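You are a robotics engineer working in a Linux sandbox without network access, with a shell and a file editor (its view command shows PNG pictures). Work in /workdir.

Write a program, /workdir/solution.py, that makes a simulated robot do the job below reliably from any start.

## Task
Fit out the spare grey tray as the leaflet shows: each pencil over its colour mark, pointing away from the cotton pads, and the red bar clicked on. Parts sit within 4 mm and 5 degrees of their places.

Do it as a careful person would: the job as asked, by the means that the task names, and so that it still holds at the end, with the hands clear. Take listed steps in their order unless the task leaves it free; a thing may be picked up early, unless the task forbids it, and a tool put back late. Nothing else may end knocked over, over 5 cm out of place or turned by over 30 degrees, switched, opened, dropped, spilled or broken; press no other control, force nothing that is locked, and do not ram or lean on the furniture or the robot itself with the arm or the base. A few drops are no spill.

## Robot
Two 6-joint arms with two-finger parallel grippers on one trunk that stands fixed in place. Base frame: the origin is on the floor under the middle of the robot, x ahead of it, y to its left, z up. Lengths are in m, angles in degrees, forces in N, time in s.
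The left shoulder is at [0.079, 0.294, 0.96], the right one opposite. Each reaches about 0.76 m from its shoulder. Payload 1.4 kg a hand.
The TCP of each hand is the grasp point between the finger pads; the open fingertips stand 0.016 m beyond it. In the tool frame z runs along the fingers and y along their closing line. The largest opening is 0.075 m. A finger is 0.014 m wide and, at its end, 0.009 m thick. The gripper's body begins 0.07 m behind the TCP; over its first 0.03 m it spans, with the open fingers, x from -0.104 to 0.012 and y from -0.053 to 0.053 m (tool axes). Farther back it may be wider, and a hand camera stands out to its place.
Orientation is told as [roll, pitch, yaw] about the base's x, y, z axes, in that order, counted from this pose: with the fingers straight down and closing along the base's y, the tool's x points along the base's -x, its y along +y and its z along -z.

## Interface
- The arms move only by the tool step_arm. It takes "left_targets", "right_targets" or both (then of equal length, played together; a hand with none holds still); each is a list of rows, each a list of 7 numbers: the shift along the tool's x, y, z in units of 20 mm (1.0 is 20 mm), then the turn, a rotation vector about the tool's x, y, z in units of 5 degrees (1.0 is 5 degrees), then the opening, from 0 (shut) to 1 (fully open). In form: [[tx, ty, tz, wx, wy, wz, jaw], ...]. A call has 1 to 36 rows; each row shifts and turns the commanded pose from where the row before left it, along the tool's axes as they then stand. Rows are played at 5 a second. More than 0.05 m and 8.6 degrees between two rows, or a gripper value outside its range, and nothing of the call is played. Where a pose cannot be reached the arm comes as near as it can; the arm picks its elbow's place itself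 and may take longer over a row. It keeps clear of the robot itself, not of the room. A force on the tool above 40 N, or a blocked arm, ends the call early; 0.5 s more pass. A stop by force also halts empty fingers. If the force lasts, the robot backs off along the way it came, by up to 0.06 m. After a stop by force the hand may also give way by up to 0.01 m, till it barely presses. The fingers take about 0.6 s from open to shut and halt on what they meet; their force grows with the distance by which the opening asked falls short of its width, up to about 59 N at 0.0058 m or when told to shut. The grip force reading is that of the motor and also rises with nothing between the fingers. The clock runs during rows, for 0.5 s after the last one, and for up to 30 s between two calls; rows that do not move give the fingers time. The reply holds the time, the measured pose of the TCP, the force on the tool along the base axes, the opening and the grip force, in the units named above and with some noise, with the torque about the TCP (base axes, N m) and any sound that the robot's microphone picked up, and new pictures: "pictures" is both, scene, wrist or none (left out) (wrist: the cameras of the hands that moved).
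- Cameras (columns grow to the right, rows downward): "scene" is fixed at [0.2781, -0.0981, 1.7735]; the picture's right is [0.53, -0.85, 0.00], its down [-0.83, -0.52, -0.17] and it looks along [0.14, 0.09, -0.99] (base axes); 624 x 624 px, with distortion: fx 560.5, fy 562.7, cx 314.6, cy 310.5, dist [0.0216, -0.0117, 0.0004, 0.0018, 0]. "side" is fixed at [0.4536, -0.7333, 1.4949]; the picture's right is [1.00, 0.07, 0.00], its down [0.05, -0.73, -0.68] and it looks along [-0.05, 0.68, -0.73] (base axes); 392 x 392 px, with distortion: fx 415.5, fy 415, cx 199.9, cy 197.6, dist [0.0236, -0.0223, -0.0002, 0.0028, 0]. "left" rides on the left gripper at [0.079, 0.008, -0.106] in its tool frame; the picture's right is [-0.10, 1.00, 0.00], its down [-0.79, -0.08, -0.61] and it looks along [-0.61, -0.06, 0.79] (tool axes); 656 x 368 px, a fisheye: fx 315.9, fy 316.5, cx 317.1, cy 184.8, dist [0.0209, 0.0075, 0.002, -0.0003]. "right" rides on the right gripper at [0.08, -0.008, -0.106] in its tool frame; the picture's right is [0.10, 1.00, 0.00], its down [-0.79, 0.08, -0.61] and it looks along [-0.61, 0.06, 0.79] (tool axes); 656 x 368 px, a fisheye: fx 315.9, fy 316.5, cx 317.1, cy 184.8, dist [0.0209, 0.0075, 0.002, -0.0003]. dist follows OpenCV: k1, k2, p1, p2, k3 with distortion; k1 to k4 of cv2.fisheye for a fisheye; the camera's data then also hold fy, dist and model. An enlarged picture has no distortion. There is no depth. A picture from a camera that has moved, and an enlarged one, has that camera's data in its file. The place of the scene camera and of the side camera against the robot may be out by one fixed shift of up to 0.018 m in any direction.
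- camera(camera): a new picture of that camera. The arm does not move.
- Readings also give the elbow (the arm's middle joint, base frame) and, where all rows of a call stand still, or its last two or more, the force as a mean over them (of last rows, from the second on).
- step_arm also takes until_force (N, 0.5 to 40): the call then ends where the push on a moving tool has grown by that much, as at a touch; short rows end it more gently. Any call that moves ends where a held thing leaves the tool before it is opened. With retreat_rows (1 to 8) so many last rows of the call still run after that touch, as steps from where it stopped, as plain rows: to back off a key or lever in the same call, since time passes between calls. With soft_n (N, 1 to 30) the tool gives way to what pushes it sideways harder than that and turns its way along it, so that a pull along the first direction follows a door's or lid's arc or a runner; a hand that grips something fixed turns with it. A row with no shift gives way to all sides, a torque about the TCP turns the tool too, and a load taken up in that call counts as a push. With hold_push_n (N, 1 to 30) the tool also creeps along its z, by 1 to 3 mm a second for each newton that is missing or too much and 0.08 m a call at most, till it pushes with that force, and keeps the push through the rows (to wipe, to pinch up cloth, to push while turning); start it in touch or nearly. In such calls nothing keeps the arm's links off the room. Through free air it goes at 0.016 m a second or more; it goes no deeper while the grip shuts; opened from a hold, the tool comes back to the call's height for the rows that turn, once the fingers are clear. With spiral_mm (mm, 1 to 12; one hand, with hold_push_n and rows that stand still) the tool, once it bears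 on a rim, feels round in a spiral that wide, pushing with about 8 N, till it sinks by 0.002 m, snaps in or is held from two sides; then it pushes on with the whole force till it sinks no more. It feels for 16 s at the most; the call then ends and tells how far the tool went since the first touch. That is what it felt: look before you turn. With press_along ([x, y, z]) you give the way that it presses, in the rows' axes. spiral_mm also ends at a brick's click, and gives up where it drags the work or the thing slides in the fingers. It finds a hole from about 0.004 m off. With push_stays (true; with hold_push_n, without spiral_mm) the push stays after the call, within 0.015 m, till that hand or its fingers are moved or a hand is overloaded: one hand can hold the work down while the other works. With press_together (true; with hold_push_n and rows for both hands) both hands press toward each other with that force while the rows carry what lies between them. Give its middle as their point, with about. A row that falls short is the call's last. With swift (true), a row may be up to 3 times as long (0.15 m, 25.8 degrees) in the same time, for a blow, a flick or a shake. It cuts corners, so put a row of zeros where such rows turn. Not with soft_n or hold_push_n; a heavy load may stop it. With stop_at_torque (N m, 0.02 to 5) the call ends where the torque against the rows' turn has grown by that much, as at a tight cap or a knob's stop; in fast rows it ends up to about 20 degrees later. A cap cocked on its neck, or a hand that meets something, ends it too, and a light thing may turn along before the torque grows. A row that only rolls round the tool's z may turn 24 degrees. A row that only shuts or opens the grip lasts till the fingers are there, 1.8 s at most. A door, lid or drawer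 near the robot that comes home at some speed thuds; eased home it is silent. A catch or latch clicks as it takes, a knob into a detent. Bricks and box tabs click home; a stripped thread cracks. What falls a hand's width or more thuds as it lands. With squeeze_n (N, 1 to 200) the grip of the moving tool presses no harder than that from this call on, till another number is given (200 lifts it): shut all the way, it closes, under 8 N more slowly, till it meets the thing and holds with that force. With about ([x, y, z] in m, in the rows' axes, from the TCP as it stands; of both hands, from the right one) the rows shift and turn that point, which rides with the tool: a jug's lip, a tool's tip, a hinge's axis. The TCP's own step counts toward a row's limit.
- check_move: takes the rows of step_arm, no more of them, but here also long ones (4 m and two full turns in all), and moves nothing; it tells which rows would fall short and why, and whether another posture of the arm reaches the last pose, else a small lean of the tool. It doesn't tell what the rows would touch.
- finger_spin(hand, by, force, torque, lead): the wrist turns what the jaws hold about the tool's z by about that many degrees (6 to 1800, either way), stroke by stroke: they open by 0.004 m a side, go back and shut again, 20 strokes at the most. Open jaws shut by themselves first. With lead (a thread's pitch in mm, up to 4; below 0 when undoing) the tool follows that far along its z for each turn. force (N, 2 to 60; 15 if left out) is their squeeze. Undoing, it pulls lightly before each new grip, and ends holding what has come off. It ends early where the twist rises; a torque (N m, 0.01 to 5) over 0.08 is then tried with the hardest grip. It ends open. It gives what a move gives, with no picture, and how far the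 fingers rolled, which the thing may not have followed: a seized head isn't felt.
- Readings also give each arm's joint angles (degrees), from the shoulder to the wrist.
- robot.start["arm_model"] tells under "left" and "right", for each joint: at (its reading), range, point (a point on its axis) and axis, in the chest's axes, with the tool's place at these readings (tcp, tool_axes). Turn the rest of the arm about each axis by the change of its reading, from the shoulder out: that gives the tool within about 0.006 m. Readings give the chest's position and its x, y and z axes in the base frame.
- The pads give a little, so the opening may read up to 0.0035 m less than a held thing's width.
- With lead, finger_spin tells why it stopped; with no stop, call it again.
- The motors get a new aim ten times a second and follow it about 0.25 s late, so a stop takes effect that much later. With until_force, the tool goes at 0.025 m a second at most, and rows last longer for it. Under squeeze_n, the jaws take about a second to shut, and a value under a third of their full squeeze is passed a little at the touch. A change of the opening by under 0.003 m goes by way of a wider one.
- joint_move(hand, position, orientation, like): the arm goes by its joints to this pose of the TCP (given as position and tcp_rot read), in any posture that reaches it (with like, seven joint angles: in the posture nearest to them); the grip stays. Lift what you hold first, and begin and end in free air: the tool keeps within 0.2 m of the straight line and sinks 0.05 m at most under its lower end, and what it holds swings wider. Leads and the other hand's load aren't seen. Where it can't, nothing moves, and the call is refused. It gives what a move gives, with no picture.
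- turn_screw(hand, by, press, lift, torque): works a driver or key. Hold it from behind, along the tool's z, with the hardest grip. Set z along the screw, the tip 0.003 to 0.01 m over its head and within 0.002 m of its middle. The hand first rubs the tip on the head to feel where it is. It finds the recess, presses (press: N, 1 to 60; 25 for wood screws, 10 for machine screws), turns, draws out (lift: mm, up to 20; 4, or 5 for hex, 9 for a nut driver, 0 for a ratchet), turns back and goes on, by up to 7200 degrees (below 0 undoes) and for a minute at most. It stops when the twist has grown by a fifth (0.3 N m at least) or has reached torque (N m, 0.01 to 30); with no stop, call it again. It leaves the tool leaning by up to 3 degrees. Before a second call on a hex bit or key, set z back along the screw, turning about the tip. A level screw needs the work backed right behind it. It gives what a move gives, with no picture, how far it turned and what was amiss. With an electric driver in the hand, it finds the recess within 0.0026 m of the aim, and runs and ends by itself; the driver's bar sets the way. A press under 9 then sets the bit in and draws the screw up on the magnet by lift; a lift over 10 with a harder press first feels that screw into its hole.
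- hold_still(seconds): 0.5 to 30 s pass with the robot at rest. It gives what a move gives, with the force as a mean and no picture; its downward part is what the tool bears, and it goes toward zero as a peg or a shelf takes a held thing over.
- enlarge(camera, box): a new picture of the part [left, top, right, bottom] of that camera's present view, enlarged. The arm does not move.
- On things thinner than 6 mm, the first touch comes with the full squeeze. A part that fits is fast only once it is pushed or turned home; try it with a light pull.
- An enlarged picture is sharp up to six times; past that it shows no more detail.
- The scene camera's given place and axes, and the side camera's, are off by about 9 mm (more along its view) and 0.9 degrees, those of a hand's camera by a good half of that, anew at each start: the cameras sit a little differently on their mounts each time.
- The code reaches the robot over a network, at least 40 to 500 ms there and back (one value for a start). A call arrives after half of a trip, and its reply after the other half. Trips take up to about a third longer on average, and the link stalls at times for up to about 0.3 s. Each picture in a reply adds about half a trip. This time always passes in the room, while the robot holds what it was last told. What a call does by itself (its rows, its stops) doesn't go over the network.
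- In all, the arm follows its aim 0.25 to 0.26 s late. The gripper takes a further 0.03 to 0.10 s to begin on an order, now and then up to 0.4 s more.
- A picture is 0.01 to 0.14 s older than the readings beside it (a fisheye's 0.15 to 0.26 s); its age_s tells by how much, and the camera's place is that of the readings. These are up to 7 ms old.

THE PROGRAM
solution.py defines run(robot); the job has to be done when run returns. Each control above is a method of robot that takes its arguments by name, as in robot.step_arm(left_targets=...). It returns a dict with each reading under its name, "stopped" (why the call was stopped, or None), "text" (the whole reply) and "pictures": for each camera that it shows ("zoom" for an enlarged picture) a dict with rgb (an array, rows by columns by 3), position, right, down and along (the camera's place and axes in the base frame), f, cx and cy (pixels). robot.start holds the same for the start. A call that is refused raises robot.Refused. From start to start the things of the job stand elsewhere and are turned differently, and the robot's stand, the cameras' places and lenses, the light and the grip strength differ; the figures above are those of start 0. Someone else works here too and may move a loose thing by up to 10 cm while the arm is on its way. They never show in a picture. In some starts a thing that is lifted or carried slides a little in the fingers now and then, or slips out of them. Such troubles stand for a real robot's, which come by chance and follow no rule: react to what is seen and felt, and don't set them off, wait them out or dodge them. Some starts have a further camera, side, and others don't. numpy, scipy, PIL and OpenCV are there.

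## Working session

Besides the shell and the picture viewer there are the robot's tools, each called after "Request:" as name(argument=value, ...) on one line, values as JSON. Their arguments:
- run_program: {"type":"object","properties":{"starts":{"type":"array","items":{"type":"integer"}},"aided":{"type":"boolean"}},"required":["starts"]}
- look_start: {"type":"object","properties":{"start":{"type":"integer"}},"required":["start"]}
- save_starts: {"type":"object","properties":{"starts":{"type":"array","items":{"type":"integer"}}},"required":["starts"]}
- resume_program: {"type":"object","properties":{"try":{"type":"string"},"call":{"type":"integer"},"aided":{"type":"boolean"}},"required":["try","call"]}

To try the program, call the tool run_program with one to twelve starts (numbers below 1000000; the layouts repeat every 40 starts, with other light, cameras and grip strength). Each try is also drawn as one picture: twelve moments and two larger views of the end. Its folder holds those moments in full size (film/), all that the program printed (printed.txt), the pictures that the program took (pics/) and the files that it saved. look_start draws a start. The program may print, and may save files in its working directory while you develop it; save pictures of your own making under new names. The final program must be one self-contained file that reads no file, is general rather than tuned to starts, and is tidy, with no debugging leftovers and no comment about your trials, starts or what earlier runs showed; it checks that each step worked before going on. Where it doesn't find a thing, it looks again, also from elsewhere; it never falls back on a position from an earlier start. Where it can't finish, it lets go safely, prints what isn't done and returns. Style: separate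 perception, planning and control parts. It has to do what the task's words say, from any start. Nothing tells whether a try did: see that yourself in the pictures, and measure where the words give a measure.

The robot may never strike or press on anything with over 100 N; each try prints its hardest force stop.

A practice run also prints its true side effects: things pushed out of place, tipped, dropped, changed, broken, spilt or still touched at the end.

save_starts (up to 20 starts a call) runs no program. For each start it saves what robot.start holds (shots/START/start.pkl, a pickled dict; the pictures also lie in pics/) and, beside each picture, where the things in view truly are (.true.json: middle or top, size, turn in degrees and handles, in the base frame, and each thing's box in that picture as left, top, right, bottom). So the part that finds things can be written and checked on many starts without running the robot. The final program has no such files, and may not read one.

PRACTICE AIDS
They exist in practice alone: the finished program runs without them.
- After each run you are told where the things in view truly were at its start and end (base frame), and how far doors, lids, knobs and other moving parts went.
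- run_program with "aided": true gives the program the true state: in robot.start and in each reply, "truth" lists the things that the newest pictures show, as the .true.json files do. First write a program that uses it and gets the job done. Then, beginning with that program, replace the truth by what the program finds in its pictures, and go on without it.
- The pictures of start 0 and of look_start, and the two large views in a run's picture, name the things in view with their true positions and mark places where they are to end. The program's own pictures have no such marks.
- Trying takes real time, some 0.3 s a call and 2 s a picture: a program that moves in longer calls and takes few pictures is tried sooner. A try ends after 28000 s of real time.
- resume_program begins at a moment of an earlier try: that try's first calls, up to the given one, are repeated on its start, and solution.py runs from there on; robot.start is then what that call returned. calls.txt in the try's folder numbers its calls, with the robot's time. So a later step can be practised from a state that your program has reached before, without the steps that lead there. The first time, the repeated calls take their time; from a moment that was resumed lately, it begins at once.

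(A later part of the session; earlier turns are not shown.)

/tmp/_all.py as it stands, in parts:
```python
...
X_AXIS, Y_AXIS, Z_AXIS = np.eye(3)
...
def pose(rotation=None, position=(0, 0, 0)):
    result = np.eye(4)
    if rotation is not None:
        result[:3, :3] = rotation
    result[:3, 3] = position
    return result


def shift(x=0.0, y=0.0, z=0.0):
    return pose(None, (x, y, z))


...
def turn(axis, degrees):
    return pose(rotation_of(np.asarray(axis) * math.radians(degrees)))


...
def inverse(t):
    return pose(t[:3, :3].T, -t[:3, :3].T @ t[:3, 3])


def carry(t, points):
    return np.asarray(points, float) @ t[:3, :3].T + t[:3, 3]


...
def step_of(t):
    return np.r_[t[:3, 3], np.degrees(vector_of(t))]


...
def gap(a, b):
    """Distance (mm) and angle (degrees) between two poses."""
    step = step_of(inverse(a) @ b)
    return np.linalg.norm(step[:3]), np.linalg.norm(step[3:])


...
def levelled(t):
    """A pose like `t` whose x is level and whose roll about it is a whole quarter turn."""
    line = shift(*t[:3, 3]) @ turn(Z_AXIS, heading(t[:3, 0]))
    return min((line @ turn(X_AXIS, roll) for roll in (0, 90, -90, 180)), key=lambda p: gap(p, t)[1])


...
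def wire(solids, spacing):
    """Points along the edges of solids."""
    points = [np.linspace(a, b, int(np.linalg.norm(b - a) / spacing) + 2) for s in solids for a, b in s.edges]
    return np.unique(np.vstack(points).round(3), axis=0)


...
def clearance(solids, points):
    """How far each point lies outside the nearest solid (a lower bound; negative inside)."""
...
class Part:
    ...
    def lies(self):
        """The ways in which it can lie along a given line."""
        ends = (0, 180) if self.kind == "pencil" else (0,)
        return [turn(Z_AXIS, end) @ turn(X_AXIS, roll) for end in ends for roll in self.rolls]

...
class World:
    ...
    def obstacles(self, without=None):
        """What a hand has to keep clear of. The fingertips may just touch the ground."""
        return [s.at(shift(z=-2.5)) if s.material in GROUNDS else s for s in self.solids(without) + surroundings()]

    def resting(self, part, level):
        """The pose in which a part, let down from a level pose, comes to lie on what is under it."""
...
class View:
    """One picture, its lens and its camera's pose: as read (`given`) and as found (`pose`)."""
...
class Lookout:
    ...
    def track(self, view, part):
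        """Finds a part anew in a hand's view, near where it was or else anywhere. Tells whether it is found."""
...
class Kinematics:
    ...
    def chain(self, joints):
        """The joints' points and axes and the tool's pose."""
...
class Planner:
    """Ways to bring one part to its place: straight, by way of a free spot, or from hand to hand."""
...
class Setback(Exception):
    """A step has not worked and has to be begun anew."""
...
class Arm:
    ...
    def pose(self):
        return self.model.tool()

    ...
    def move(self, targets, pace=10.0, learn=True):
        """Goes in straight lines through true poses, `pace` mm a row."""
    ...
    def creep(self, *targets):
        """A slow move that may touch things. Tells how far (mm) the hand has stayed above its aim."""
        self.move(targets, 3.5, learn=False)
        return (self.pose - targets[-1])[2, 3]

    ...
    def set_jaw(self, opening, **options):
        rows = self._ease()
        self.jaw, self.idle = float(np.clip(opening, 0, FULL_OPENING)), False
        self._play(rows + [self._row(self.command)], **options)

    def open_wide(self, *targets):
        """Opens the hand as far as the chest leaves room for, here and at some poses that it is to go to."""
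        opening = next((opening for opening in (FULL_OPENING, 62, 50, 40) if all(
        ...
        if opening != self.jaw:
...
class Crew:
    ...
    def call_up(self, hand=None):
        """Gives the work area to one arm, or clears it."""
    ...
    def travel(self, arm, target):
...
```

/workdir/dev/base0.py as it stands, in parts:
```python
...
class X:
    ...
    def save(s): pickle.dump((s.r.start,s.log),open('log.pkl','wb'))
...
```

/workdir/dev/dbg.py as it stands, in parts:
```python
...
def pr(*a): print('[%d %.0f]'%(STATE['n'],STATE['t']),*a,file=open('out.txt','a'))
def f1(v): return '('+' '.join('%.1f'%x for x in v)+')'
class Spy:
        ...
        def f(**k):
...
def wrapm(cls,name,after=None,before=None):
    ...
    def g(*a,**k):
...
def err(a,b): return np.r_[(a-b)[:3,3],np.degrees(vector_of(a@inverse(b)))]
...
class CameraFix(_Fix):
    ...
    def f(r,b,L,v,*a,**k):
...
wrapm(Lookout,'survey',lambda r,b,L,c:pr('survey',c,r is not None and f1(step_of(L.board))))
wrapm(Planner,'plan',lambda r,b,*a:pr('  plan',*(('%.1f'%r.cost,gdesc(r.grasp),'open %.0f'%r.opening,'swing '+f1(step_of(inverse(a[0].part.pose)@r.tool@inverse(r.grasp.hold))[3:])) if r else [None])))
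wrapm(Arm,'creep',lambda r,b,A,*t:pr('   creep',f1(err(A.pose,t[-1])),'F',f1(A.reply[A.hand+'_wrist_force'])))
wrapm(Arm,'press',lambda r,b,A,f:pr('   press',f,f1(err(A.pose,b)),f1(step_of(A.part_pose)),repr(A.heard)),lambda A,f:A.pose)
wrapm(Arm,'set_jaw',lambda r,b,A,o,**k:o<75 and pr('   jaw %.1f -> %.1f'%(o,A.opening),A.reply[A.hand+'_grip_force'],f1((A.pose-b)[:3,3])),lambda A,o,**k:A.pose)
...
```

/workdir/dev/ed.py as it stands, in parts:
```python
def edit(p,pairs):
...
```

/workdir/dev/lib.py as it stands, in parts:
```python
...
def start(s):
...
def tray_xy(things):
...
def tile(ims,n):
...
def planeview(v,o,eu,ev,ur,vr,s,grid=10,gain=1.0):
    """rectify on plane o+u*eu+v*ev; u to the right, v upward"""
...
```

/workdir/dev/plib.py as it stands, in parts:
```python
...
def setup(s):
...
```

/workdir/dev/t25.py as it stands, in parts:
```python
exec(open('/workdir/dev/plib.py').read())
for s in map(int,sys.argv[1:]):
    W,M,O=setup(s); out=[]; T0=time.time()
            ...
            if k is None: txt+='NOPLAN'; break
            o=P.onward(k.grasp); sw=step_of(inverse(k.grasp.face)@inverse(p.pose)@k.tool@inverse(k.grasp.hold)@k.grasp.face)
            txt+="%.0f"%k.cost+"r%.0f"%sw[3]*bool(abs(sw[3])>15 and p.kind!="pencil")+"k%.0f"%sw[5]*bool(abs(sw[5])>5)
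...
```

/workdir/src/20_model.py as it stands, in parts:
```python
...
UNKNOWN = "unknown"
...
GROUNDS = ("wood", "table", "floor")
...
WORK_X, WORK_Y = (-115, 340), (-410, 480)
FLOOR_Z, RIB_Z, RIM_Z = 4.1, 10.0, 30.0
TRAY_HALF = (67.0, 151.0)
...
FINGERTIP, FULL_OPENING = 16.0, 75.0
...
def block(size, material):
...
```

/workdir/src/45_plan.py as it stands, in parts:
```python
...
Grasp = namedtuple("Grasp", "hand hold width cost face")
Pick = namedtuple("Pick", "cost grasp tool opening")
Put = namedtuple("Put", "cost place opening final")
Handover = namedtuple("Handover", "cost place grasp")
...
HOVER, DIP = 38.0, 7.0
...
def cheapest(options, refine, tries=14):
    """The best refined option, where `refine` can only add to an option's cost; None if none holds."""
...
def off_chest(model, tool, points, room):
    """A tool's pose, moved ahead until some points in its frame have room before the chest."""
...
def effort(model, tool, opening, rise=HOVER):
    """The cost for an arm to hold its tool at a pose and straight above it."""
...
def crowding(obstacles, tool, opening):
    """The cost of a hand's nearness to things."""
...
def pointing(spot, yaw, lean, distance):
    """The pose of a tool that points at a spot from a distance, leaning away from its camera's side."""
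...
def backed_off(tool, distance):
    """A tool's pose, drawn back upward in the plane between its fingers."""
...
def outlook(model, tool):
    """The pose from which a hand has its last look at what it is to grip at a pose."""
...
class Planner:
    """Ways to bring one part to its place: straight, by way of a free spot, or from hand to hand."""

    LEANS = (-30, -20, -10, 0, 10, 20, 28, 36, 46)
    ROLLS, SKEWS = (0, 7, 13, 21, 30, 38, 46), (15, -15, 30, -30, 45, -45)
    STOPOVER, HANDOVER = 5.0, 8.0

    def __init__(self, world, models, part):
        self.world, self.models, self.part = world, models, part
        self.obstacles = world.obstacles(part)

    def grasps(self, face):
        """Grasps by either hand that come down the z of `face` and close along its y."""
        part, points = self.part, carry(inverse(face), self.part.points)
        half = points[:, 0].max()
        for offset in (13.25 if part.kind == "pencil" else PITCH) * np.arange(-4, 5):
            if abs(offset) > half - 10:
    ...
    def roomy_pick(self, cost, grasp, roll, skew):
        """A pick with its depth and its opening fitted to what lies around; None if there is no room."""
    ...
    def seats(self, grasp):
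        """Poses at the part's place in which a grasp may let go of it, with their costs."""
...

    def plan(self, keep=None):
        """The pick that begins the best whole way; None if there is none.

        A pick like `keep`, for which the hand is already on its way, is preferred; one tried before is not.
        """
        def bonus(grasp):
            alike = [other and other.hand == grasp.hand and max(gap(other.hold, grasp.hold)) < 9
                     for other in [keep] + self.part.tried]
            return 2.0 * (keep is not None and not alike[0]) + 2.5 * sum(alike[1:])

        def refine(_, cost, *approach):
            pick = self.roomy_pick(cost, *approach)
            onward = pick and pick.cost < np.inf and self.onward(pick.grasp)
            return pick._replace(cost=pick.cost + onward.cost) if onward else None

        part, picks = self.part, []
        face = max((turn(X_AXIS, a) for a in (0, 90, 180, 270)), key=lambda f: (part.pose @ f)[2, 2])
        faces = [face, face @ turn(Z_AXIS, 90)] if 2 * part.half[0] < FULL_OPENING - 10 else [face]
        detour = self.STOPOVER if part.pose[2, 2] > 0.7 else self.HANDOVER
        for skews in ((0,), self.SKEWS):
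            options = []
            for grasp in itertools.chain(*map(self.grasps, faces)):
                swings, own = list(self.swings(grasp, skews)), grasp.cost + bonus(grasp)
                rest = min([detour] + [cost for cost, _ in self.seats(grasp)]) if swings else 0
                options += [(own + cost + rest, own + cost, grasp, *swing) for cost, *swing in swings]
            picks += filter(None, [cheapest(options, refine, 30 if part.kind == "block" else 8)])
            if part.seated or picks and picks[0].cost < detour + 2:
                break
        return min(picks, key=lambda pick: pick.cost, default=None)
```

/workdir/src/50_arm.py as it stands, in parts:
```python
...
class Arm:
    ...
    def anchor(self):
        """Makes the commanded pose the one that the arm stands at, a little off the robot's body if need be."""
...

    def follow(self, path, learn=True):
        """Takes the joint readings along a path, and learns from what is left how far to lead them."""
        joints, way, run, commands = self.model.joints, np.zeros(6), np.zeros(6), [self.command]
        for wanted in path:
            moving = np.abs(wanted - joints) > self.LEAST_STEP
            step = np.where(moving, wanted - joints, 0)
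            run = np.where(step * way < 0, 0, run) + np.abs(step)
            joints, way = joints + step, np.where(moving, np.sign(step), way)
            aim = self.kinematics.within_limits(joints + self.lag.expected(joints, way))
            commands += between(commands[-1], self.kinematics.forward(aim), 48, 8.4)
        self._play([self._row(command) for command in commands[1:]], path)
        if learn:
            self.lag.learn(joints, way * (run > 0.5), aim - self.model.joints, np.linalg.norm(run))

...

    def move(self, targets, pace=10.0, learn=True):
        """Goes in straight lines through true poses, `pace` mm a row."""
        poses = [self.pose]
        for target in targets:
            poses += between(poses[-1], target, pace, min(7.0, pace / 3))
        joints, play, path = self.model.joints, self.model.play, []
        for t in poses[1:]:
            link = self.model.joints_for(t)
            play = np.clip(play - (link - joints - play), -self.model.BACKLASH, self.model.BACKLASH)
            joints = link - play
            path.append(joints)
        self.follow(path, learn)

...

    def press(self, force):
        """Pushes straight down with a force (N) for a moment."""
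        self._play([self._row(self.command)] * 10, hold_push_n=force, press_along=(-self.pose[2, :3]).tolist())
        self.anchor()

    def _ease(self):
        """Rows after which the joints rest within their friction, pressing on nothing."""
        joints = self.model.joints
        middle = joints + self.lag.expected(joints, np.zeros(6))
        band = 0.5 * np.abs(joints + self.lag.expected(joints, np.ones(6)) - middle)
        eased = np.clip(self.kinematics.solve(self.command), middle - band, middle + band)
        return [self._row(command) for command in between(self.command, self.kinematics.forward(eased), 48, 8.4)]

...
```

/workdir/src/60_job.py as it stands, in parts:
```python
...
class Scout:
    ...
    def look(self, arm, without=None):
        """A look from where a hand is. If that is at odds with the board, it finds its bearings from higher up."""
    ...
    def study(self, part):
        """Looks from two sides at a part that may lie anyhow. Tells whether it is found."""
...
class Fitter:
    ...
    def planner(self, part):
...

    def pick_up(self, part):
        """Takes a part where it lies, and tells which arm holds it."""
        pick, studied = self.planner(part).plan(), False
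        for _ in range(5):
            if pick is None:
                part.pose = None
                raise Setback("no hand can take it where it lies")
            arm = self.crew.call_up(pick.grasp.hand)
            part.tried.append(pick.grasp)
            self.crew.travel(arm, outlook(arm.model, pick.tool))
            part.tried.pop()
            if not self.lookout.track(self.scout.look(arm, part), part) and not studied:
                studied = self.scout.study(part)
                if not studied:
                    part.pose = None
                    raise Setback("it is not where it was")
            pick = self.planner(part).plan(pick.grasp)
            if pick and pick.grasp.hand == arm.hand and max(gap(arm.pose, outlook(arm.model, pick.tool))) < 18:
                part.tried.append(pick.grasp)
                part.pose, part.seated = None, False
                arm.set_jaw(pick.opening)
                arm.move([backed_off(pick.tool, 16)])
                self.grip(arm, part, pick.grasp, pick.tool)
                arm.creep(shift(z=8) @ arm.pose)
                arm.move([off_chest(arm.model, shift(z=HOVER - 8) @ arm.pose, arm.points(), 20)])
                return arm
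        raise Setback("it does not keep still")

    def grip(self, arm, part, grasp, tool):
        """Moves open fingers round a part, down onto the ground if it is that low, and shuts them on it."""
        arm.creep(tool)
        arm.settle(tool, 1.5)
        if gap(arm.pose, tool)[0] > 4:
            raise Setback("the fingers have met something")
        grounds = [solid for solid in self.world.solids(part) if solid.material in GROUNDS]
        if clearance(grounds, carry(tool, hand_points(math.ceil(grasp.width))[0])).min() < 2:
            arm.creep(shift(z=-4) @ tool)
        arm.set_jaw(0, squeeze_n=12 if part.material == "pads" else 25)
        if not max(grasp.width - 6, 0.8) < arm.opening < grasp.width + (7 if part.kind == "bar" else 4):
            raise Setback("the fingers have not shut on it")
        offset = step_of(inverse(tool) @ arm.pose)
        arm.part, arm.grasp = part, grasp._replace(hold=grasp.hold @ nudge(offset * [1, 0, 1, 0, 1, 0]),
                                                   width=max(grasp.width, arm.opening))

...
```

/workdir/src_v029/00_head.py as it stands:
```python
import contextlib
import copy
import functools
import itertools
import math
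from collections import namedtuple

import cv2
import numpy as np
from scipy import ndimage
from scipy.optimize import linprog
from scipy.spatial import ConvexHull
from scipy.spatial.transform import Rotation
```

```bash
cd /workdir; cat dev/lib.py | head -30; cat > dev/t51.py <<'EOF'
exec(open('/workdir/dev/plib.py').read())
import collections
R=collections.defaultdict(list)
for s in range(30):
    d,T=start(s); O=np.r_[tray_xy(T),748]
    for t in T:
        c=t.get('centre') or t.get('top')
        if c is None or 'pencil' in t['name']: continue
        R[t['name']].append(np.r_[np.array(c)*1000-O,np.array(t.get('size',[0,0,0]))[:3]*1000])
for k,v in R.items():
    v=np.array(v); print(k[:34].ljust(34),len(v),v[:,:3].min(0).round(),v[:,:3].max(0).round(),v[:,3:].max(0).round())
EOF
python dev/t51.py
```

```text
import glob,pickle,json,os,sys
from PIL import Image
_src=''.join(open(f).read()+'\n\n' for f in sorted(glob.glob('/workdir/src/*.py')))
open('/tmp/_all.py','w').write(_src)
exec(compile(_src,'/tmp/_all.py','exec'))
np.set_printoptions(precision=2,suppress=True,linewidth=170)
def save(name,im): Image.fromarray(np.ascontiguousarray(im)).save('/workdir/v/'+name+'.png')
def start(s):
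    d=pickle.load(open(f'/workdir/shots/{s}/start.pkl','rb'))
    t={}
    for f in glob.glob(f'/workdir/shots/{s}/pics/*.true.json'):
        for x in json.load(open(f))['things']: t[(x['name'],tuple(x['centre']))]=x
    return d,list(t.values())
def tray_xy(things):
    for x in things:
        if x['name']=='tray divider': return np.array(x['centre'][:2])*1000-[175,120]
def tile(ims,n):
    h=max(i.shape[0] for i in ims);w=max(i.shape[1] for i in ims)
    ims=[np.pad(i,((0,h-i.shape[0]),(0,w-i.shape[1]),(0,0))) for i in ims]
    while len(ims)%n: ims.append(np.zeros_like(ims[0]))
    return np.vstack([np.hstack(ims[i:i+n]) for i in range(0,len(ims),n)])
def planeview(v,o,eu,ev,ur,vr,s,grid=10,gain=1.0):
    """rectify on plane o+u*eu+v*ev; u to the right, v upward"""
    us=np.arange(ur[0],ur[1],1/s); vs=np.arange(vr[1],vr[0],-1/s)
    P=np.array(o,float)+us[None,:,None]*np.array(eu)+vs[:,None,None]*np.array(ev)
    px=v.project(P).astype(np.float32)
    im=cv2.remap(v.rgb,px[...,0],px[...,1],cv2.INTER_CUBIC)
    im=np.clip(im*gain,0,255).astype(np.uint8)
    if grid:
        for u in np.arange(np.ceil(ur[0]/grid)*grid,ur[1],grid):
tray divider                       30 [175. 120.  13.] [175. 120.  13.] [  3. 133.  26.]
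banded cotton pad bundle           30 [ -62. -348.    4.] [ 203. -137.   12.] [96. 44. 25.]
pink block eraser                  30 [ -52. -369.   -1.] [267.  45.   7.] [24. 56. 15.]
green block eraser                 30 [ -90. -371.   -1.] [232.  32.   7.] [24. 56. 15.]
clip bar                           30 [ -96. -321.   -1.] [288.  28.  11.] [ 14. 147.  23.]
spare grey tray                    18 [ 0.  0. 15.] [ 0.  0. 15.] [308. 146.  30.]
```

```bash
cd /workdir; cat > dev/t52.py <<'EOF'
exec(open('/workdir/dev/plib.py').read())
ims=[]
for s in (25,26,12,3):
    d,T=start(s); O=np.r_[tray_xy(T),748]
    v=View(d['pictures']['scene']); v.pose=inverse(shift(*O))@v.given
    im=planeview(v,(0,0,-8),(0,-1,0),(1,0,0),(-850,500),(-200,450),0.55,grid=0)
    def P(x,y): return int((-y+850)*.55),int((450-x)*.55)
    im=np.ascontiguousarray(im); cv2.rectangle(im,P(-95,-385),P(305,530),(255,0,255),1)
    ims.append(im)
save('a',tile(ims,2))
EOF
python dev/t52.py
```

```text
(no output)
```

View /workdir/v/a.png

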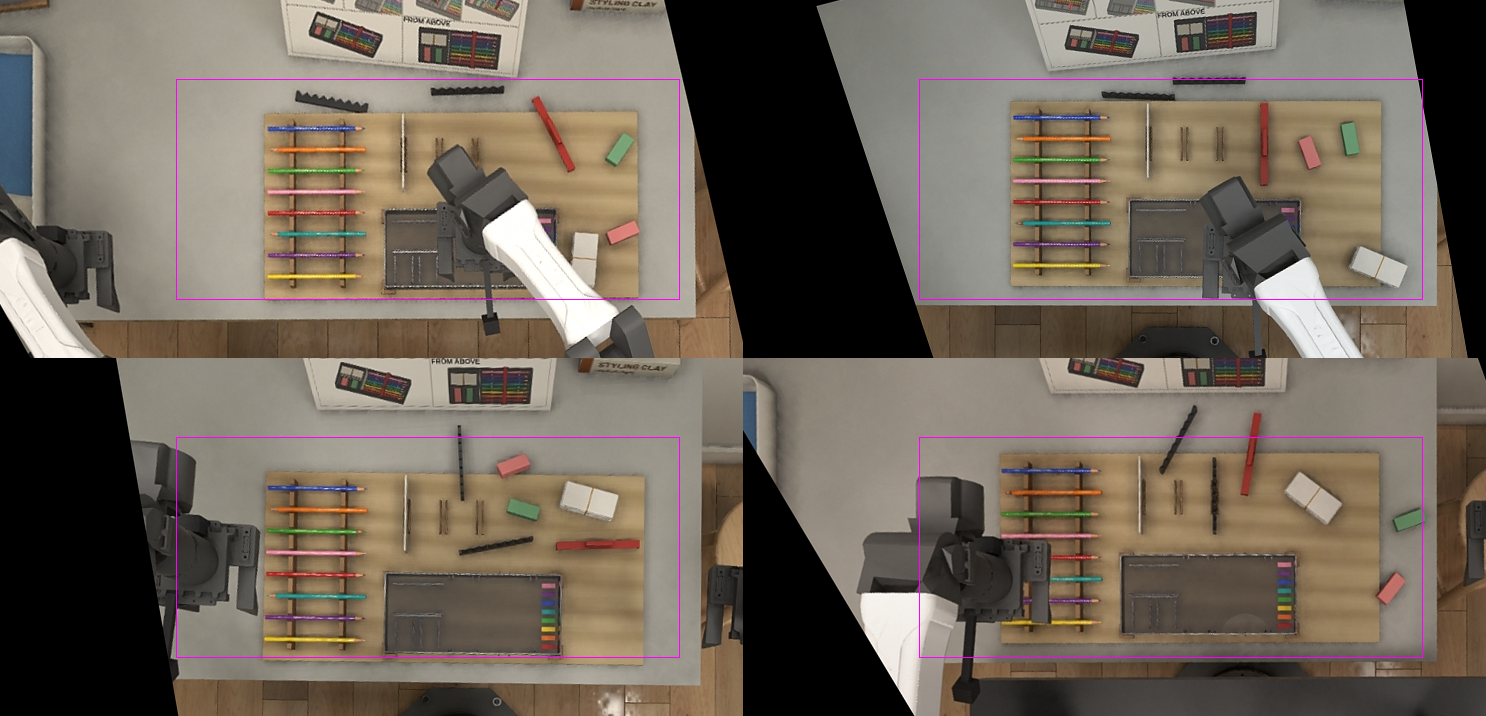

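```bash
cd /workdir; cat > /tmp/e2.py <<'EOF'
exec(open('dev/ed.py').read())
edit('src/00_head.py',[('from scipy.spatial import ConvexHull\n','from scipy.sparse.csgraph import dijkstra\nfrom scipy.spatial import ConvexHull, KDTree\n')])
edit('src/20_model.py',[('FLOOR_Z, RIB_Z','DRAG_X, DRAG_Y = (-95, 305), (-385, 530)\nFLOOR_Z, RIB_Z')])
edit('src/45_plan.py',[
('Put = namedtuple','Drag = namedtuple("Drag", "cost grasp tool shifts")\nPut = namedtuple'),
('    STOPOVER, HANDOVER = 5.0, 8.0\n','    STOPOVER, DRAG, HANDOVER = 5.0, 7.0, 8.0\n'),
('''        self.obstacles = world.obstacles(part)
''','''        self.obstacles = world.obstacles(part)

    @property
    def top(self):
        """The face of the part that is up where it lies."""
        return max((turn(X_AXIS, a) for a in (0, 90, 180, 270)), key=lambda f: (self.part.pose @ f)[2, 2])
'''),
(('    def plan(self, keep=None):',None),'''    def bias(self, grasp, keep):
        """A cost for grasps unlike `keep`, for which the hand is already on its way, and for those tried before."""
        alike = [other and other.hand == grasp.hand and max(gap(other.hold, grasp.hold)) < 9
                 for other in [keep] + self.part.tried]
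        return 2.0 * (keep is not None and not alike[0]) + 2.5 * sum(alike[1:])

    def pick(self, keep=None):
        """The pick that begins the best whole way; None if there is none."""
        def refine(_, cost, *approach):
            pick = self.roomy_pick(cost, *approach)
            onward = pick and pick.cost < np.inf and self.onward(pick.grasp)
            return pick._replace(cost=pick.cost + onward.cost) if onward else None

        part, picks = self.part, []
        faces = [self.top, self.top @ turn(Z_AXIS, 90)] if 2 * part.half[0] < FULL_OPENING - 10 else [self.top]
        detour = self.STOPOVER if part.pose[2, 2] > 0.7 else self.HANDOVER
        for skews in ((0,), self.SKEWS):
            options = []
            for grasp in itertools.chain(*map(self.grasps, faces)):
                swings, own = list(self.swings(grasp, skews)), grasp.cost + self.bias(grasp, keep)
                rest = min([detour] + [cost for cost, _ in self.seats(grasp)]) if swings else 0
                options += [(own + cost + rest, own + cost, grasp, *swing) for cost, *swing in swings]
            picks += filter(None, [cheapest(options, refine, 30 if part.kind == "block" else 8)])
            if part.seated or picks and picks[0].cost < detour + 2:
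                break
        return min(picks, key=lambda pick: pick.cost, default=None)

    def slides(self):
        """For each hand, the shifts by which the part slides past all things to where that hand is at ease."""
        part, step = self.part, 10
        outline = carry(shift(z=1.5) @ part.pose, wire(block(2 * part.half, UNKNOWN), step))
        ranges = [range(min(int((low - along.min()) / step), 0), max(int((high - along.max()) / step), 0) + 1)
                  for (low, high), along in zip((DRAG_X, DRAG_Y), outline.T)]
        shifts = step * np.array(sorted(itertools.product(*ranges, [0]), key=np.linalg.norm), float)[:2500]
        solids, points = self.world.solids(part), (shifts[:, None] + outline).reshape(-1, 3)
        rooms = np.array([clearance([solid], points).reshape(len(shifts), -1).min(1) for solid in solids])
        free = np.all(rooms >= np.minimum(rooms[:, :1], 8) - 1, axis=0)
        shifts, room = shifts[free], rooms[[s.material not in GROUNDS for s in solids]].min(0)[free]
        tree = KDTree(shifts)
        lengths, before = dijkstra(tree.sparse_distance_matrix(tree, 1.5 * step), indices=0, return_predecessors=True)
        for hand, model in self.models.items():
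            spots = carry(inverse(model.base), part.pose[:3, 3] + shifts)
            reach = np.hypot(*(spots - model.kinematics.points[0])[:, :2].T)
            faults = np.maximum([(reach - 440) / 55, (260 - spots[:, 0]) / 18, (20 - room) / 7], 0)
            way = [np.argmin((faults ** 2).sum(0) + lengths / 100)]
            while way[0]:
                way.insert(0, before[way[0]])
            if len(way) > 2:
                yield hand, shifts[way]

    def drag(self, keep=None):
        """The best way to draw the part, under the shut fingertips, to where it can be picked; None if there is none."""
        part, options = self.part, []
        _, width, height = np.abs(self.top[:3, :3].T) @ part.half
        if part.kind == "pencil" or height > 0.7 * width:
            return None
        for hand, shifts in self.slides():
            ends = [self.world.resting(part, shift(*step) @ levelled(part.pose)) for step in shifts]
            shifts[:, 2] = [end[2, 3] - ends[0][2, 3] for end in ends]
            for yaw, lean in itertools.product(range(0, 360, 30), self.LEANS):
                hold = self.top @ pointing((0, 0, height), yaw, lean, FINGERTIP) @ shift(-6.5 * np.sign(lean))
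                grasp = Grasp(hand, hold, 0.0, (lean / 30) ** 2 + (lean < 0), self.top)
                cost = grasp.cost + self.bias(grasp, keep) + len(shifts) / 10
                options.append((cost + effort(self.models[hand], part.pose @ hold, 30), cost, grasp, shifts))

        def refine(least, cost, grasp, shifts):
            tools = [shift(*step) @ part.pose @ grasp.hold for step in shifts[::-3]] + [part.pose @ grasp.hold]
            cost += max(effort(self.models[grasp.hand], tool, 0) + crowding(self.obstacles, tool, 0) for tool in tools)
            return Drag(max(cost, least), grasp, tools[-1], shifts)

        return cheapest(options, refine, 8)

    def plan(self, keep=None):
        """How to begin: with a Pick, or with a Drag if that makes the whole way better; None if neither can be."""
        part, pick = self.part, self.pick(keep)
        cost = pick.cost + 2 * len(part.tried) if pick else np.inf
        drag = self.drag(keep) if cost > self.DRAG + 3 else None
        if drag:
            lying = part.pose
            part.pose = self.world.resting(part, shift(*drag.shifts[-1]) @ levelled(lying))
            later, part.pose = self.pick(), lying
            if later and self.DRAG + drag.cost + later.cost < cost:
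                return drag
        return pick
''')])
edit('src/60_job.py',[
(('    def pick_up(self, part):','    def grip('),'''    def pick_up(self, part):
        """Takes a part where it lies, or where it has been drawn to first, and tells which arm holds it."""
        plan, studied = self.planner(part).plan(), False
        for _ in range(7):
            if plan is None:
                part.pose = None
                raise Setback("no hand can take it where it lies")
            arm = self.crew.call_up(plan.grasp.hand)
            part.tried.append(plan.grasp)
            self.crew.travel(arm, outlook(arm.model, plan.tool))
            part.tried.pop()
            if not self.lookout.track(self.scout.look(arm, part), part) and not studied:
                studied = self.scout.study(part)
                if not studied:
                    part.pose = None
                    raise Setback("it is not where it was")
            plan = self.planner(part).plan(plan.grasp)
            if plan and plan.grasp.hand == arm.hand and max(gap(arm.pose, outlook(arm.model, plan.tool))) < 18:
                part.tried.append(plan.grasp)
                if isinstance(plan, Pick):
                    self.take(arm, part, plan)
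                    return arm
                self.draw(arm, part, plan)
                plan, studied = self.planner(part).plan(), False
        raise Setback("it does not keep still")

    def take(self, arm, part, pick):
        part.pose, part.seated = None, False
        arm.set_jaw(pick.opening)
        arm.move([backed_off(pick.tool, 16)])
        self.grip(arm, part, pick.grasp, pick.tool)
        arm.creep(shift(z=8) @ arm.pose)
        arm.move([off_chest(arm.model, shift(z=HOVER - 8) @ arm.pose, arm.points(), 20)])

    def draw(self, arm, part, drag):
        """Presses the shut fingertips on a part and draws it over the ground."""
        lying, part.pose = part.pose, None
        tools = [shift(*step) @ shift(z=-4) @ drag.tool for step in drag.shifts]
        arm.set_jaw(0, squeeze_n=12)
        arm.move([shift(z=12) @ drag.tool])
        arm.creep(tools[0])
        arm.move(tools[2::2] + tools[-1:], 7, learn=False)
        arm.creep(shift(z=16) @ tools[-1])
        part.pose = self.world.resting(part, shift(*drag.shifts[-1]) @ levelled(lying))
        arm.move([off_chest(arm.model, shift(z=HOVER) @ arm.pose, arm.points(), 20)])
        arm.open_wide()

''')])
edit('dev/dbg.py',[("'open %.0f'%r.opening,'swing","'open %.0f'%r.opening if isinstance(r,Pick) else 'DRAG '+f1(r.shifts[-1])+str(len(r.shifts)),'swing")])
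edit('dev/t25.py',[("            o=P.onward(k.grasp); sw","            if isinstance(k,Drag):\n                txt+='D%.0f(%d,%d)'%(k.cost,*k.shifts[-1,:2])+gd(k.grasp); p.pose=W.resting(p,shift(*k.shifts[-1])@levelled(p.pose)); continue\n            o=P.onward(k.grasp); sw"),("for s in map(int","def gd(g): return g.hand[0]+'%d'%np.degrees(np.arccos(-g.hold[:3,2]@g.face[:3,2]))+':'\nfor s in map(int"),("        txt=''\n","        txt=''\n        if p.kind=='pencil' and os.environ.get('NOP'): p.pose=p.goal; continue\n")])
EOF
python /tmp/e2.py; python dev/build.py dbg; (NOP=1 python dev/t25.py 8 12 2 > /tmp/pa.txt 2>&1 &) ; NOP=1 timeout 560 python dev/t25.py 25 26 21 2>&1; cat /tmp/pa.txt
```

```text
2689 lines
25 [406. -95.] di2 fi14r38 seNOPLAN co0 gr2 pi1 re1 60s
26 [406. -95.] di2 fi23r21k15S1 se13r-30 co0 gr2 pi1 re1 50s
21 [306. -45.] di2 fi20H se7k-15 co0 gr1 pi1 re6r-30 100s
8 [256.   5.] di4 fi3 se7 co19r-21k-30p-26 gr9^2p-26 pi14S7^2p26 re2 52s
12 [356. -45.] di1 fi0 se7r21 co0 gr1 pi19r21k30p-26 re0 30s
2 [256. -95.] di5 fi6 se20H co0 gr7^2p-26 pi7^2p-26 re3 107s
```

```bash
cd /workdir; cat > dev/t53.py <<'EOF'
exec(open('/workdir/dev/plib.py').read())
s=int(sys.argv[1]); W,M,O=setup(s)
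for p in W.parts:
    if p.name.startswith(sys.argv[2]): break
    p.pose=p.goal
P=Planner(W,M,p); t=time.time()
print(step_of(p.pose),p.half)
for h,sh in P.slides(): print(h,len(sh),sh[-1],time.time()-t)
d=P.drag(); print(time.time()-t)
if d:
    print(d.cost,d.grasp.hand,d.shifts[::4],d.grasp.hold[:3,2])
    p.pose=W.resting(p,shift(*d.shifts[-1])@levelled(p.pose)); k=Planner(W,M,p).pick(); print(k and k.cost,time.time()-t)
EOF
for a in "25 se" "8 co" "12 pink_e" ; do set -- $a; python dev/t53.py $1 "${2/_/ }"; done
```

```text
[276.   252.    -0.64  74.15  58.78  53.73] [66.3  3.   8.8]
left 33 [-170.  200.    0.] 3.5332987308502197
right 29 [   0. -280.    0.] 3.533815383911133
10.314324140548706
[ -61.   -313.     10.98    6.18    6.56  -90.83] [47.6 22.  12.5]
7.200994253158569
[267.   -69.     3.4  -18.4   11.72 -64.26] [27.8 11.8  7.4]
left 46 [-20. 450.   0.] 2.381988048553467
right 39 [-120. -280.    0.] 2.3825089931488037
8.825248003005981
```

```bash
cd /workdir; cat > dev/t54.py <<'EOF'
exec(open('/workdir/dev/plib.py').read())
s=int(sys.argv[1]); W,M,O=setup(s)
for p in W.parts:
    if p.name.startswith(sys.argv[2]): break
    p.pose=p.goal
P=Planner(W,M,p)
_, width, height = np.abs(P.top[:3, :3].T) @ p.half
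print(width,height)
for hand,shifts in P.slides():
    print(hand,shifts[::4,:2].tolist())
    ends = [W.resting(p, shift(*step) @ levelled(p.pose)) for step in shifts]
    shifts[:, 2] = [end[2, 3] - ends[0][2, 3] for end in ends]; print(shifts[::4,2])
    for yaw in range(0,360,30):
        for lean in P.LEANS:
            hold = P.top @ pointing((0, 0, height), yaw, lean, FINGERTIP) @ shift(-6.5 * np.sign(lean))
            if effort(M[hand],p.pose@hold,30)<np.inf:
                tools=[shift(*st)@p.pose@hold for st in shifts[::4]]
                print(yaw,lean,np.array([effort(M[hand],t,0) for t in tools]).round(),np.array([crowding(P.obstacles,t,0) for t in tools]).round())
outline = carry(shift(z=1.5) @ p.pose, wire(block(2 * p.half, UNKNOWN), 10))
for sh in ((0,0,0),(10,0,0),(20,0,0),(30,0,0),(50,0,0),(0,-10,0)):
    print(sh,sorted([(round(clearance([q],outline+sh).min(),1),q.material) for q in W.solids(p)])[:4])
EOF
for a in "25 se" "8 co"  ; do set -- $a; python dev/t54.py $1 "${2/_/ }"; done
```

```text
8.8 3.0000000000000018
left [[0.0, 0.0], [0.0, 40.0], [0.0, 80.0], [0.0, 120.0], [-10.0, 160.0], [-50.0, 180.0], [-90.0, 180.0], [-130.0, 180.0], [-170.0, 200.0]]
[ 0.    0.    0.    0.    0.44 -0.23 -0.23 -0.23 -4.36]
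240 46 [1. 1. 1. 3. 2. 0. 0. 0. 0.] [inf  1.  0.  0.  0.  0.  0.  0.  0.]
270 46 [0. 0. 0. 0. 0. 0. 0. 0. 0.] [inf inf inf  0.  0.  0.  0.  0.  0.]
300 46 [0. 0. 0. 0. 0. 0. 0. 0. 0.] [inf inf inf inf inf  0.  0.  0.  0.]
right [[0.0, 0.0], [0.0, -40.0], [0.0, -80.0], [0.0, -120.0], [0.0, -160.0], [0.0, -200.0], [0.0, -240.0], [0.0, -280.0]]
[0. 0. 0. 0. 0. 0. 0. 0.]
(0, 0, 0) [(np.float64(1.0), 'wood'), (np.float64(1.5), 'table'), (np.float64(16.8), 'rail'), (np.float64(18.7), 'rail')]
(10, 0, 0) [(np.float64(1.5), 'table'), (np.float64(3.2), 'wood'), (np.float64(25.9), 'rail'), (np.float64(25.9), 'rail')]
(20, 0, 0) [(np.float64(1.5), 'table'), (np.float64(13.2), 'wood'), (np.float64(34.5), 'rail'), (np.float64(34.5), 'rail')]
(30, 0, 0) [(np.float64(1.5), 'table'), (np.float64(23.2), 'wood'), (np.float64(inf), 'band'), (np.float64(inf), 'bar')]
(50, 0, 0) [(np.float64(1.5), 'table'), (np.float64(inf), 'band'), (np.float64(inf), 'bar'), (np.float64(inf), 'bar')]
(0, -10, 0) [(np.float64(1.0), 'wood'), (np.float64(1.5), 'table'), (np.float64(17.8), 'rail'), (np.float64(21.5), 'rail')]
22.0 12.5
(0, 0, 0) [(np.float64(1.3), 'table'), (np.float64(1.3), 'wood'), (np.float64(18.4), 'pink eraser'), (np.float64(inf), 'bar')]
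(10, 0, 0) [(np.float64(1.3), 'table'), (np.float64(1.3), 'wood'), (np.float64(11.3), 'pink eraser'), (np.float64(inf), 'bar')]
(20, 0, 0) [(np.float64(1.3), 'table'), (np.float64(1.3), 'wood'), (np.float64(1.9), 'pink eraser'), (np.float64(inf), 'bar')]
(30, 0, 0) [(np.float64(-4.6), 'pink eraser'), (np.float64(1.3), 'table'), (np.float64(1.3), 'wood'), (np.float64(inf), 'bar')]
(50, 0, 0) [(np.float64(-4.7), 'pink eraser'), (np.float64(1.3), 'table'), (np.float64(1.3), 'wood'), (np.float64(inf), 'bar')]
(0, -10, 0) [(np.float64(1.3), 'table'), (np.float64(2.7), 'wood'), (np.float64(18.4), 'pink eraser'), (np.float64(inf), 'bar')]
```

```bash
cd /workdir; cat > /tmp/e3.py <<'EOF'
exec(open('dev/ed.py').read())
edit('src/45_plan.py',[
('''        outline = carry(shift(z=1.5) @ part.pose, wire(block(2 * part.half, UNKNOWN), step))
''','''        size = 2 * np.abs(self.top[:3, :3].T) @ part.half - (6, 6, 3)
        outline = carry(levelled(part.pose) @ self.top, wire(block(size, UNKNOWN), step))
'''),
('np.minimum(rooms[:, :1], 8) - 1','np.minimum(rooms[:, :1], 12) - 1'),
('(20 - room) / 7','(24 - room) / 7'),
(('    def drag(self, keep=None):','        def refine(least'),'''    def presses(self, hand):
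        """Ways for a hand to set the lowest point of its shut fingertips on the middle of the part."""
        middle = self.top[:3, 2] * self.part.half
        for tilt, yaw, spin in itertools.product((0, 12, 22, 32, 40, 46), range(0, 360, 30), range(0, 360, 45)):
            hold = self.top @ pointing((0, 0, 0), yaw, tilt, FINGERTIP) @ turn(Z_AXIS, spin)
            lowest = carry(hold, (*np.sign(np.round(-self.top[:3, 2] @ hold[:3, :2], 3)) * (6.5, 3), FINGERTIP))
            if tilt or not spin:
                yield Grasp(hand, shift(*middle - lowest) @ hold, 0.0, (tilt / 30) ** 2, self.top)

    def drag(self, keep=None):
        """The best way to draw the part, under the shut fingertips, to where it can be picked; None if there is none."""
        part, options = self.part, []
        _, width, height = np.abs(self.top[:3, :3].T) @ part.half
        if part.kind == "pencil" or height > 0.7 * width:
            return None
        for hand, shifts in self.slides():
            ends = [self.world.resting(part, shift(*step) @ levelled(part.pose)) for step in shifts]
            shifts[:, 2] = [end[2, 3] - ends[0][2, 3] for end in ends]
            for grasp in self.presses(hand):
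                cost = grasp.cost + self.bias(grasp, keep) + len(shifts) / 20
                options.append((cost + effort(self.models[hand], part.pose @ grasp.hold, 30), cost, grasp, shifts))

''')])
EOF
python /tmp/e3.py; for a in "25 se" "8 co" "12 pink_e" "8 pink_e"; do set -- $a; python dev/t53.py $1 "${2/_/ }"; done; python - <<'EOF'
exec(open('/workdir/dev/lib.py').read())
print([t for t in start(25)[1] if 'rest' in t['name']])
EOF
```

```text
[276.   252.    -0.64  74.15  58.78  53.73] [66.3  3.   8.8]
left 32 [-170.  200.    0.] 3.524491786956787
right 32 [ -50. -310.    0.] 3.525120735168457
11.437185764312744
3.262840731319762 left [[   0.      0.      0.  ]
 [   0.     40.      0.  ]
 [   0.     80.      0.  ]
 [   0.    120.      0.  ]
 [ -20.    150.      1.09]
 [ -60.    150.      1.09]
 [-100.    150.      1.09]
 [-140.    170.      0.25]] [-0.   -0.85  0.53]
16.358775299244837 37.30479717254639
[ -61.   -313.     10.98    6.18    6.56  -90.83] [47.6 22.  12.5]
left 31 [180. 230.   0.] 2.7437920570373535
right 7 [60. 50.  0.] 2.7441751956939697
6.984101057052612
5.160473832526576 right [[ 0.    0.    0.  ]
 [40.   30.    1.52]] [ 0.36 -0.62 -0.69]
0.23137711936997796 8.169517517089844
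[267.   -69.     3.4  -18.4   11.72 -64.26] [27.8 11.8  7.4]
left 34 [-150.  240.    0.] 1.4458630084991455
right 15 [-140.  -10.    0.] 1.4462718963623047
5.490269660949707
3.1011111111111114 right [[   0.    0.    0.]
 [ -40.    0.    4.]
 [ -80.    0.    4.]
 [-120.    0.    4.]] [ 0.    0.72 -0.69]
0.6144444444444451 6.241894960403442
[  12.  -352.    -0.6    0.     0.    16. ] [27.8 11.8  7.4]
left 3 [-10.  20.   0.] 1.7631769180297852
3.5451323986053467
[{'name': 'pencil rest', 'centre': [0.682, 0.157, 0.743], 'size': [0.006, 0.133, 0.018], 'yaw': -17.0, 'tilt': 90, 'foot_top_z': [0.74, 0.746]}, {'name': 'pencil rest', 'centre': [0.699, -0.091, 0.749], 'size': [0.006, 0.133, 0.018], 'yaw': -179.0, 'tilt': 0, 'foot_top_z': [0.74, 0.758], 'box': [83, 259, 127, 276]}]
```

```bash
cd /workdir; cat > /tmp/e4.py <<'EOF'
exec(open('dev/ed.py').read())
edit('src/45_plan.py',[
('''            ends = [self.world.resting(part, shift(*step) @ levelled(part.pose)) for step in shifts]
            shifts[:, 2] = [end[2, 3] - ends[0][2, 3] for end in ends]
''',''),
('''            lying = part.pose
            part.pose = self.world.resting(part, shift(*drag.shifts[-1]) @ levelled(lying))
            later, part.pose = self.pick(), lying
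''','''            lying, part.pose = part.pose, drag.end
            later, part.pose = self.pick(), lying
'''),
('"cost grasp tool shifts"','"cost grasp tool shifts end"'),
('''            return Drag(max(cost, least), grasp, tools[-1], shifts)
''','''            end = self.world.resting(part, shift(*shifts[-1]) @ levelled(part.pose))
            return Drag(max(cost, least), grasp, tools[-1], shifts, end)
''')])
edit('src/50_arm.py',[
('def follow(self, path, learn=True):','def follow(self, path, learn=True, **options):'),
('for command in commands[1:]], path)','for command in commands[1:]], path, **options)'),
('def move(self, targets, pace=10.0, learn=True):','def move(self, targets, pace=10.0, learn=True, **options):'),
('self.follow(path, learn)','self.follow(path, learn, **options)'),
(('    def press(self, force):','    def _ease('),'''    def press(self, force, shifts=()):
        """Pushes straight down with a force (N) for a moment, and goes on pushing through some shifts."""
        targets = [self.pose] * 10 + [shift(*step) @ self.pose for step in shifts]
        self.move(targets, 8, learn=False, hold_push_n=force, press_along=(-self.pose[2, :3]).tolist())
        self.anchor()

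''')])
edit('src/60_job.py',[
(('        lying, part.pose = part.pose, None','        arm.move([off_chest(arm.model, shift(z=HOVER) @ arm.pose, arm.points(), 20)])\n        arm.open_wide()\n\n    def grip'),'''        part.pose = None
        arm.set_jaw(0, squeeze_n=12)
        arm.move([shift(z=12) @ drag.tool])
        arm.creep(drag.tool)
        arm.press(4, [*drag.shifts[2:-1:2], drag.shifts[-1]])
        arm.creep(shift(z=12) @ arm.pose)
        part.pose = drag.end
''')])
edit('dev/dbg.py',[("wrapm(Arm,'press',lambda r,b,A,f:pr('   press',f,f1(err(A.pose,b)),f1(step_of(A.part_pose)),repr(A.heard)),lambda A,f:A.pose)","wrapm(Arm,'press',lambda r,b,A,f,*s:pr('   press',f,f1(err(A.pose,b)),A.part and f1(step_of(A.part_pose)),repr(A.heard)),lambda A,f,*s:A.pose)")])
EOF
python /tmp/e4.py; python dev/build.py dbg
```

```text
2695 lines
```

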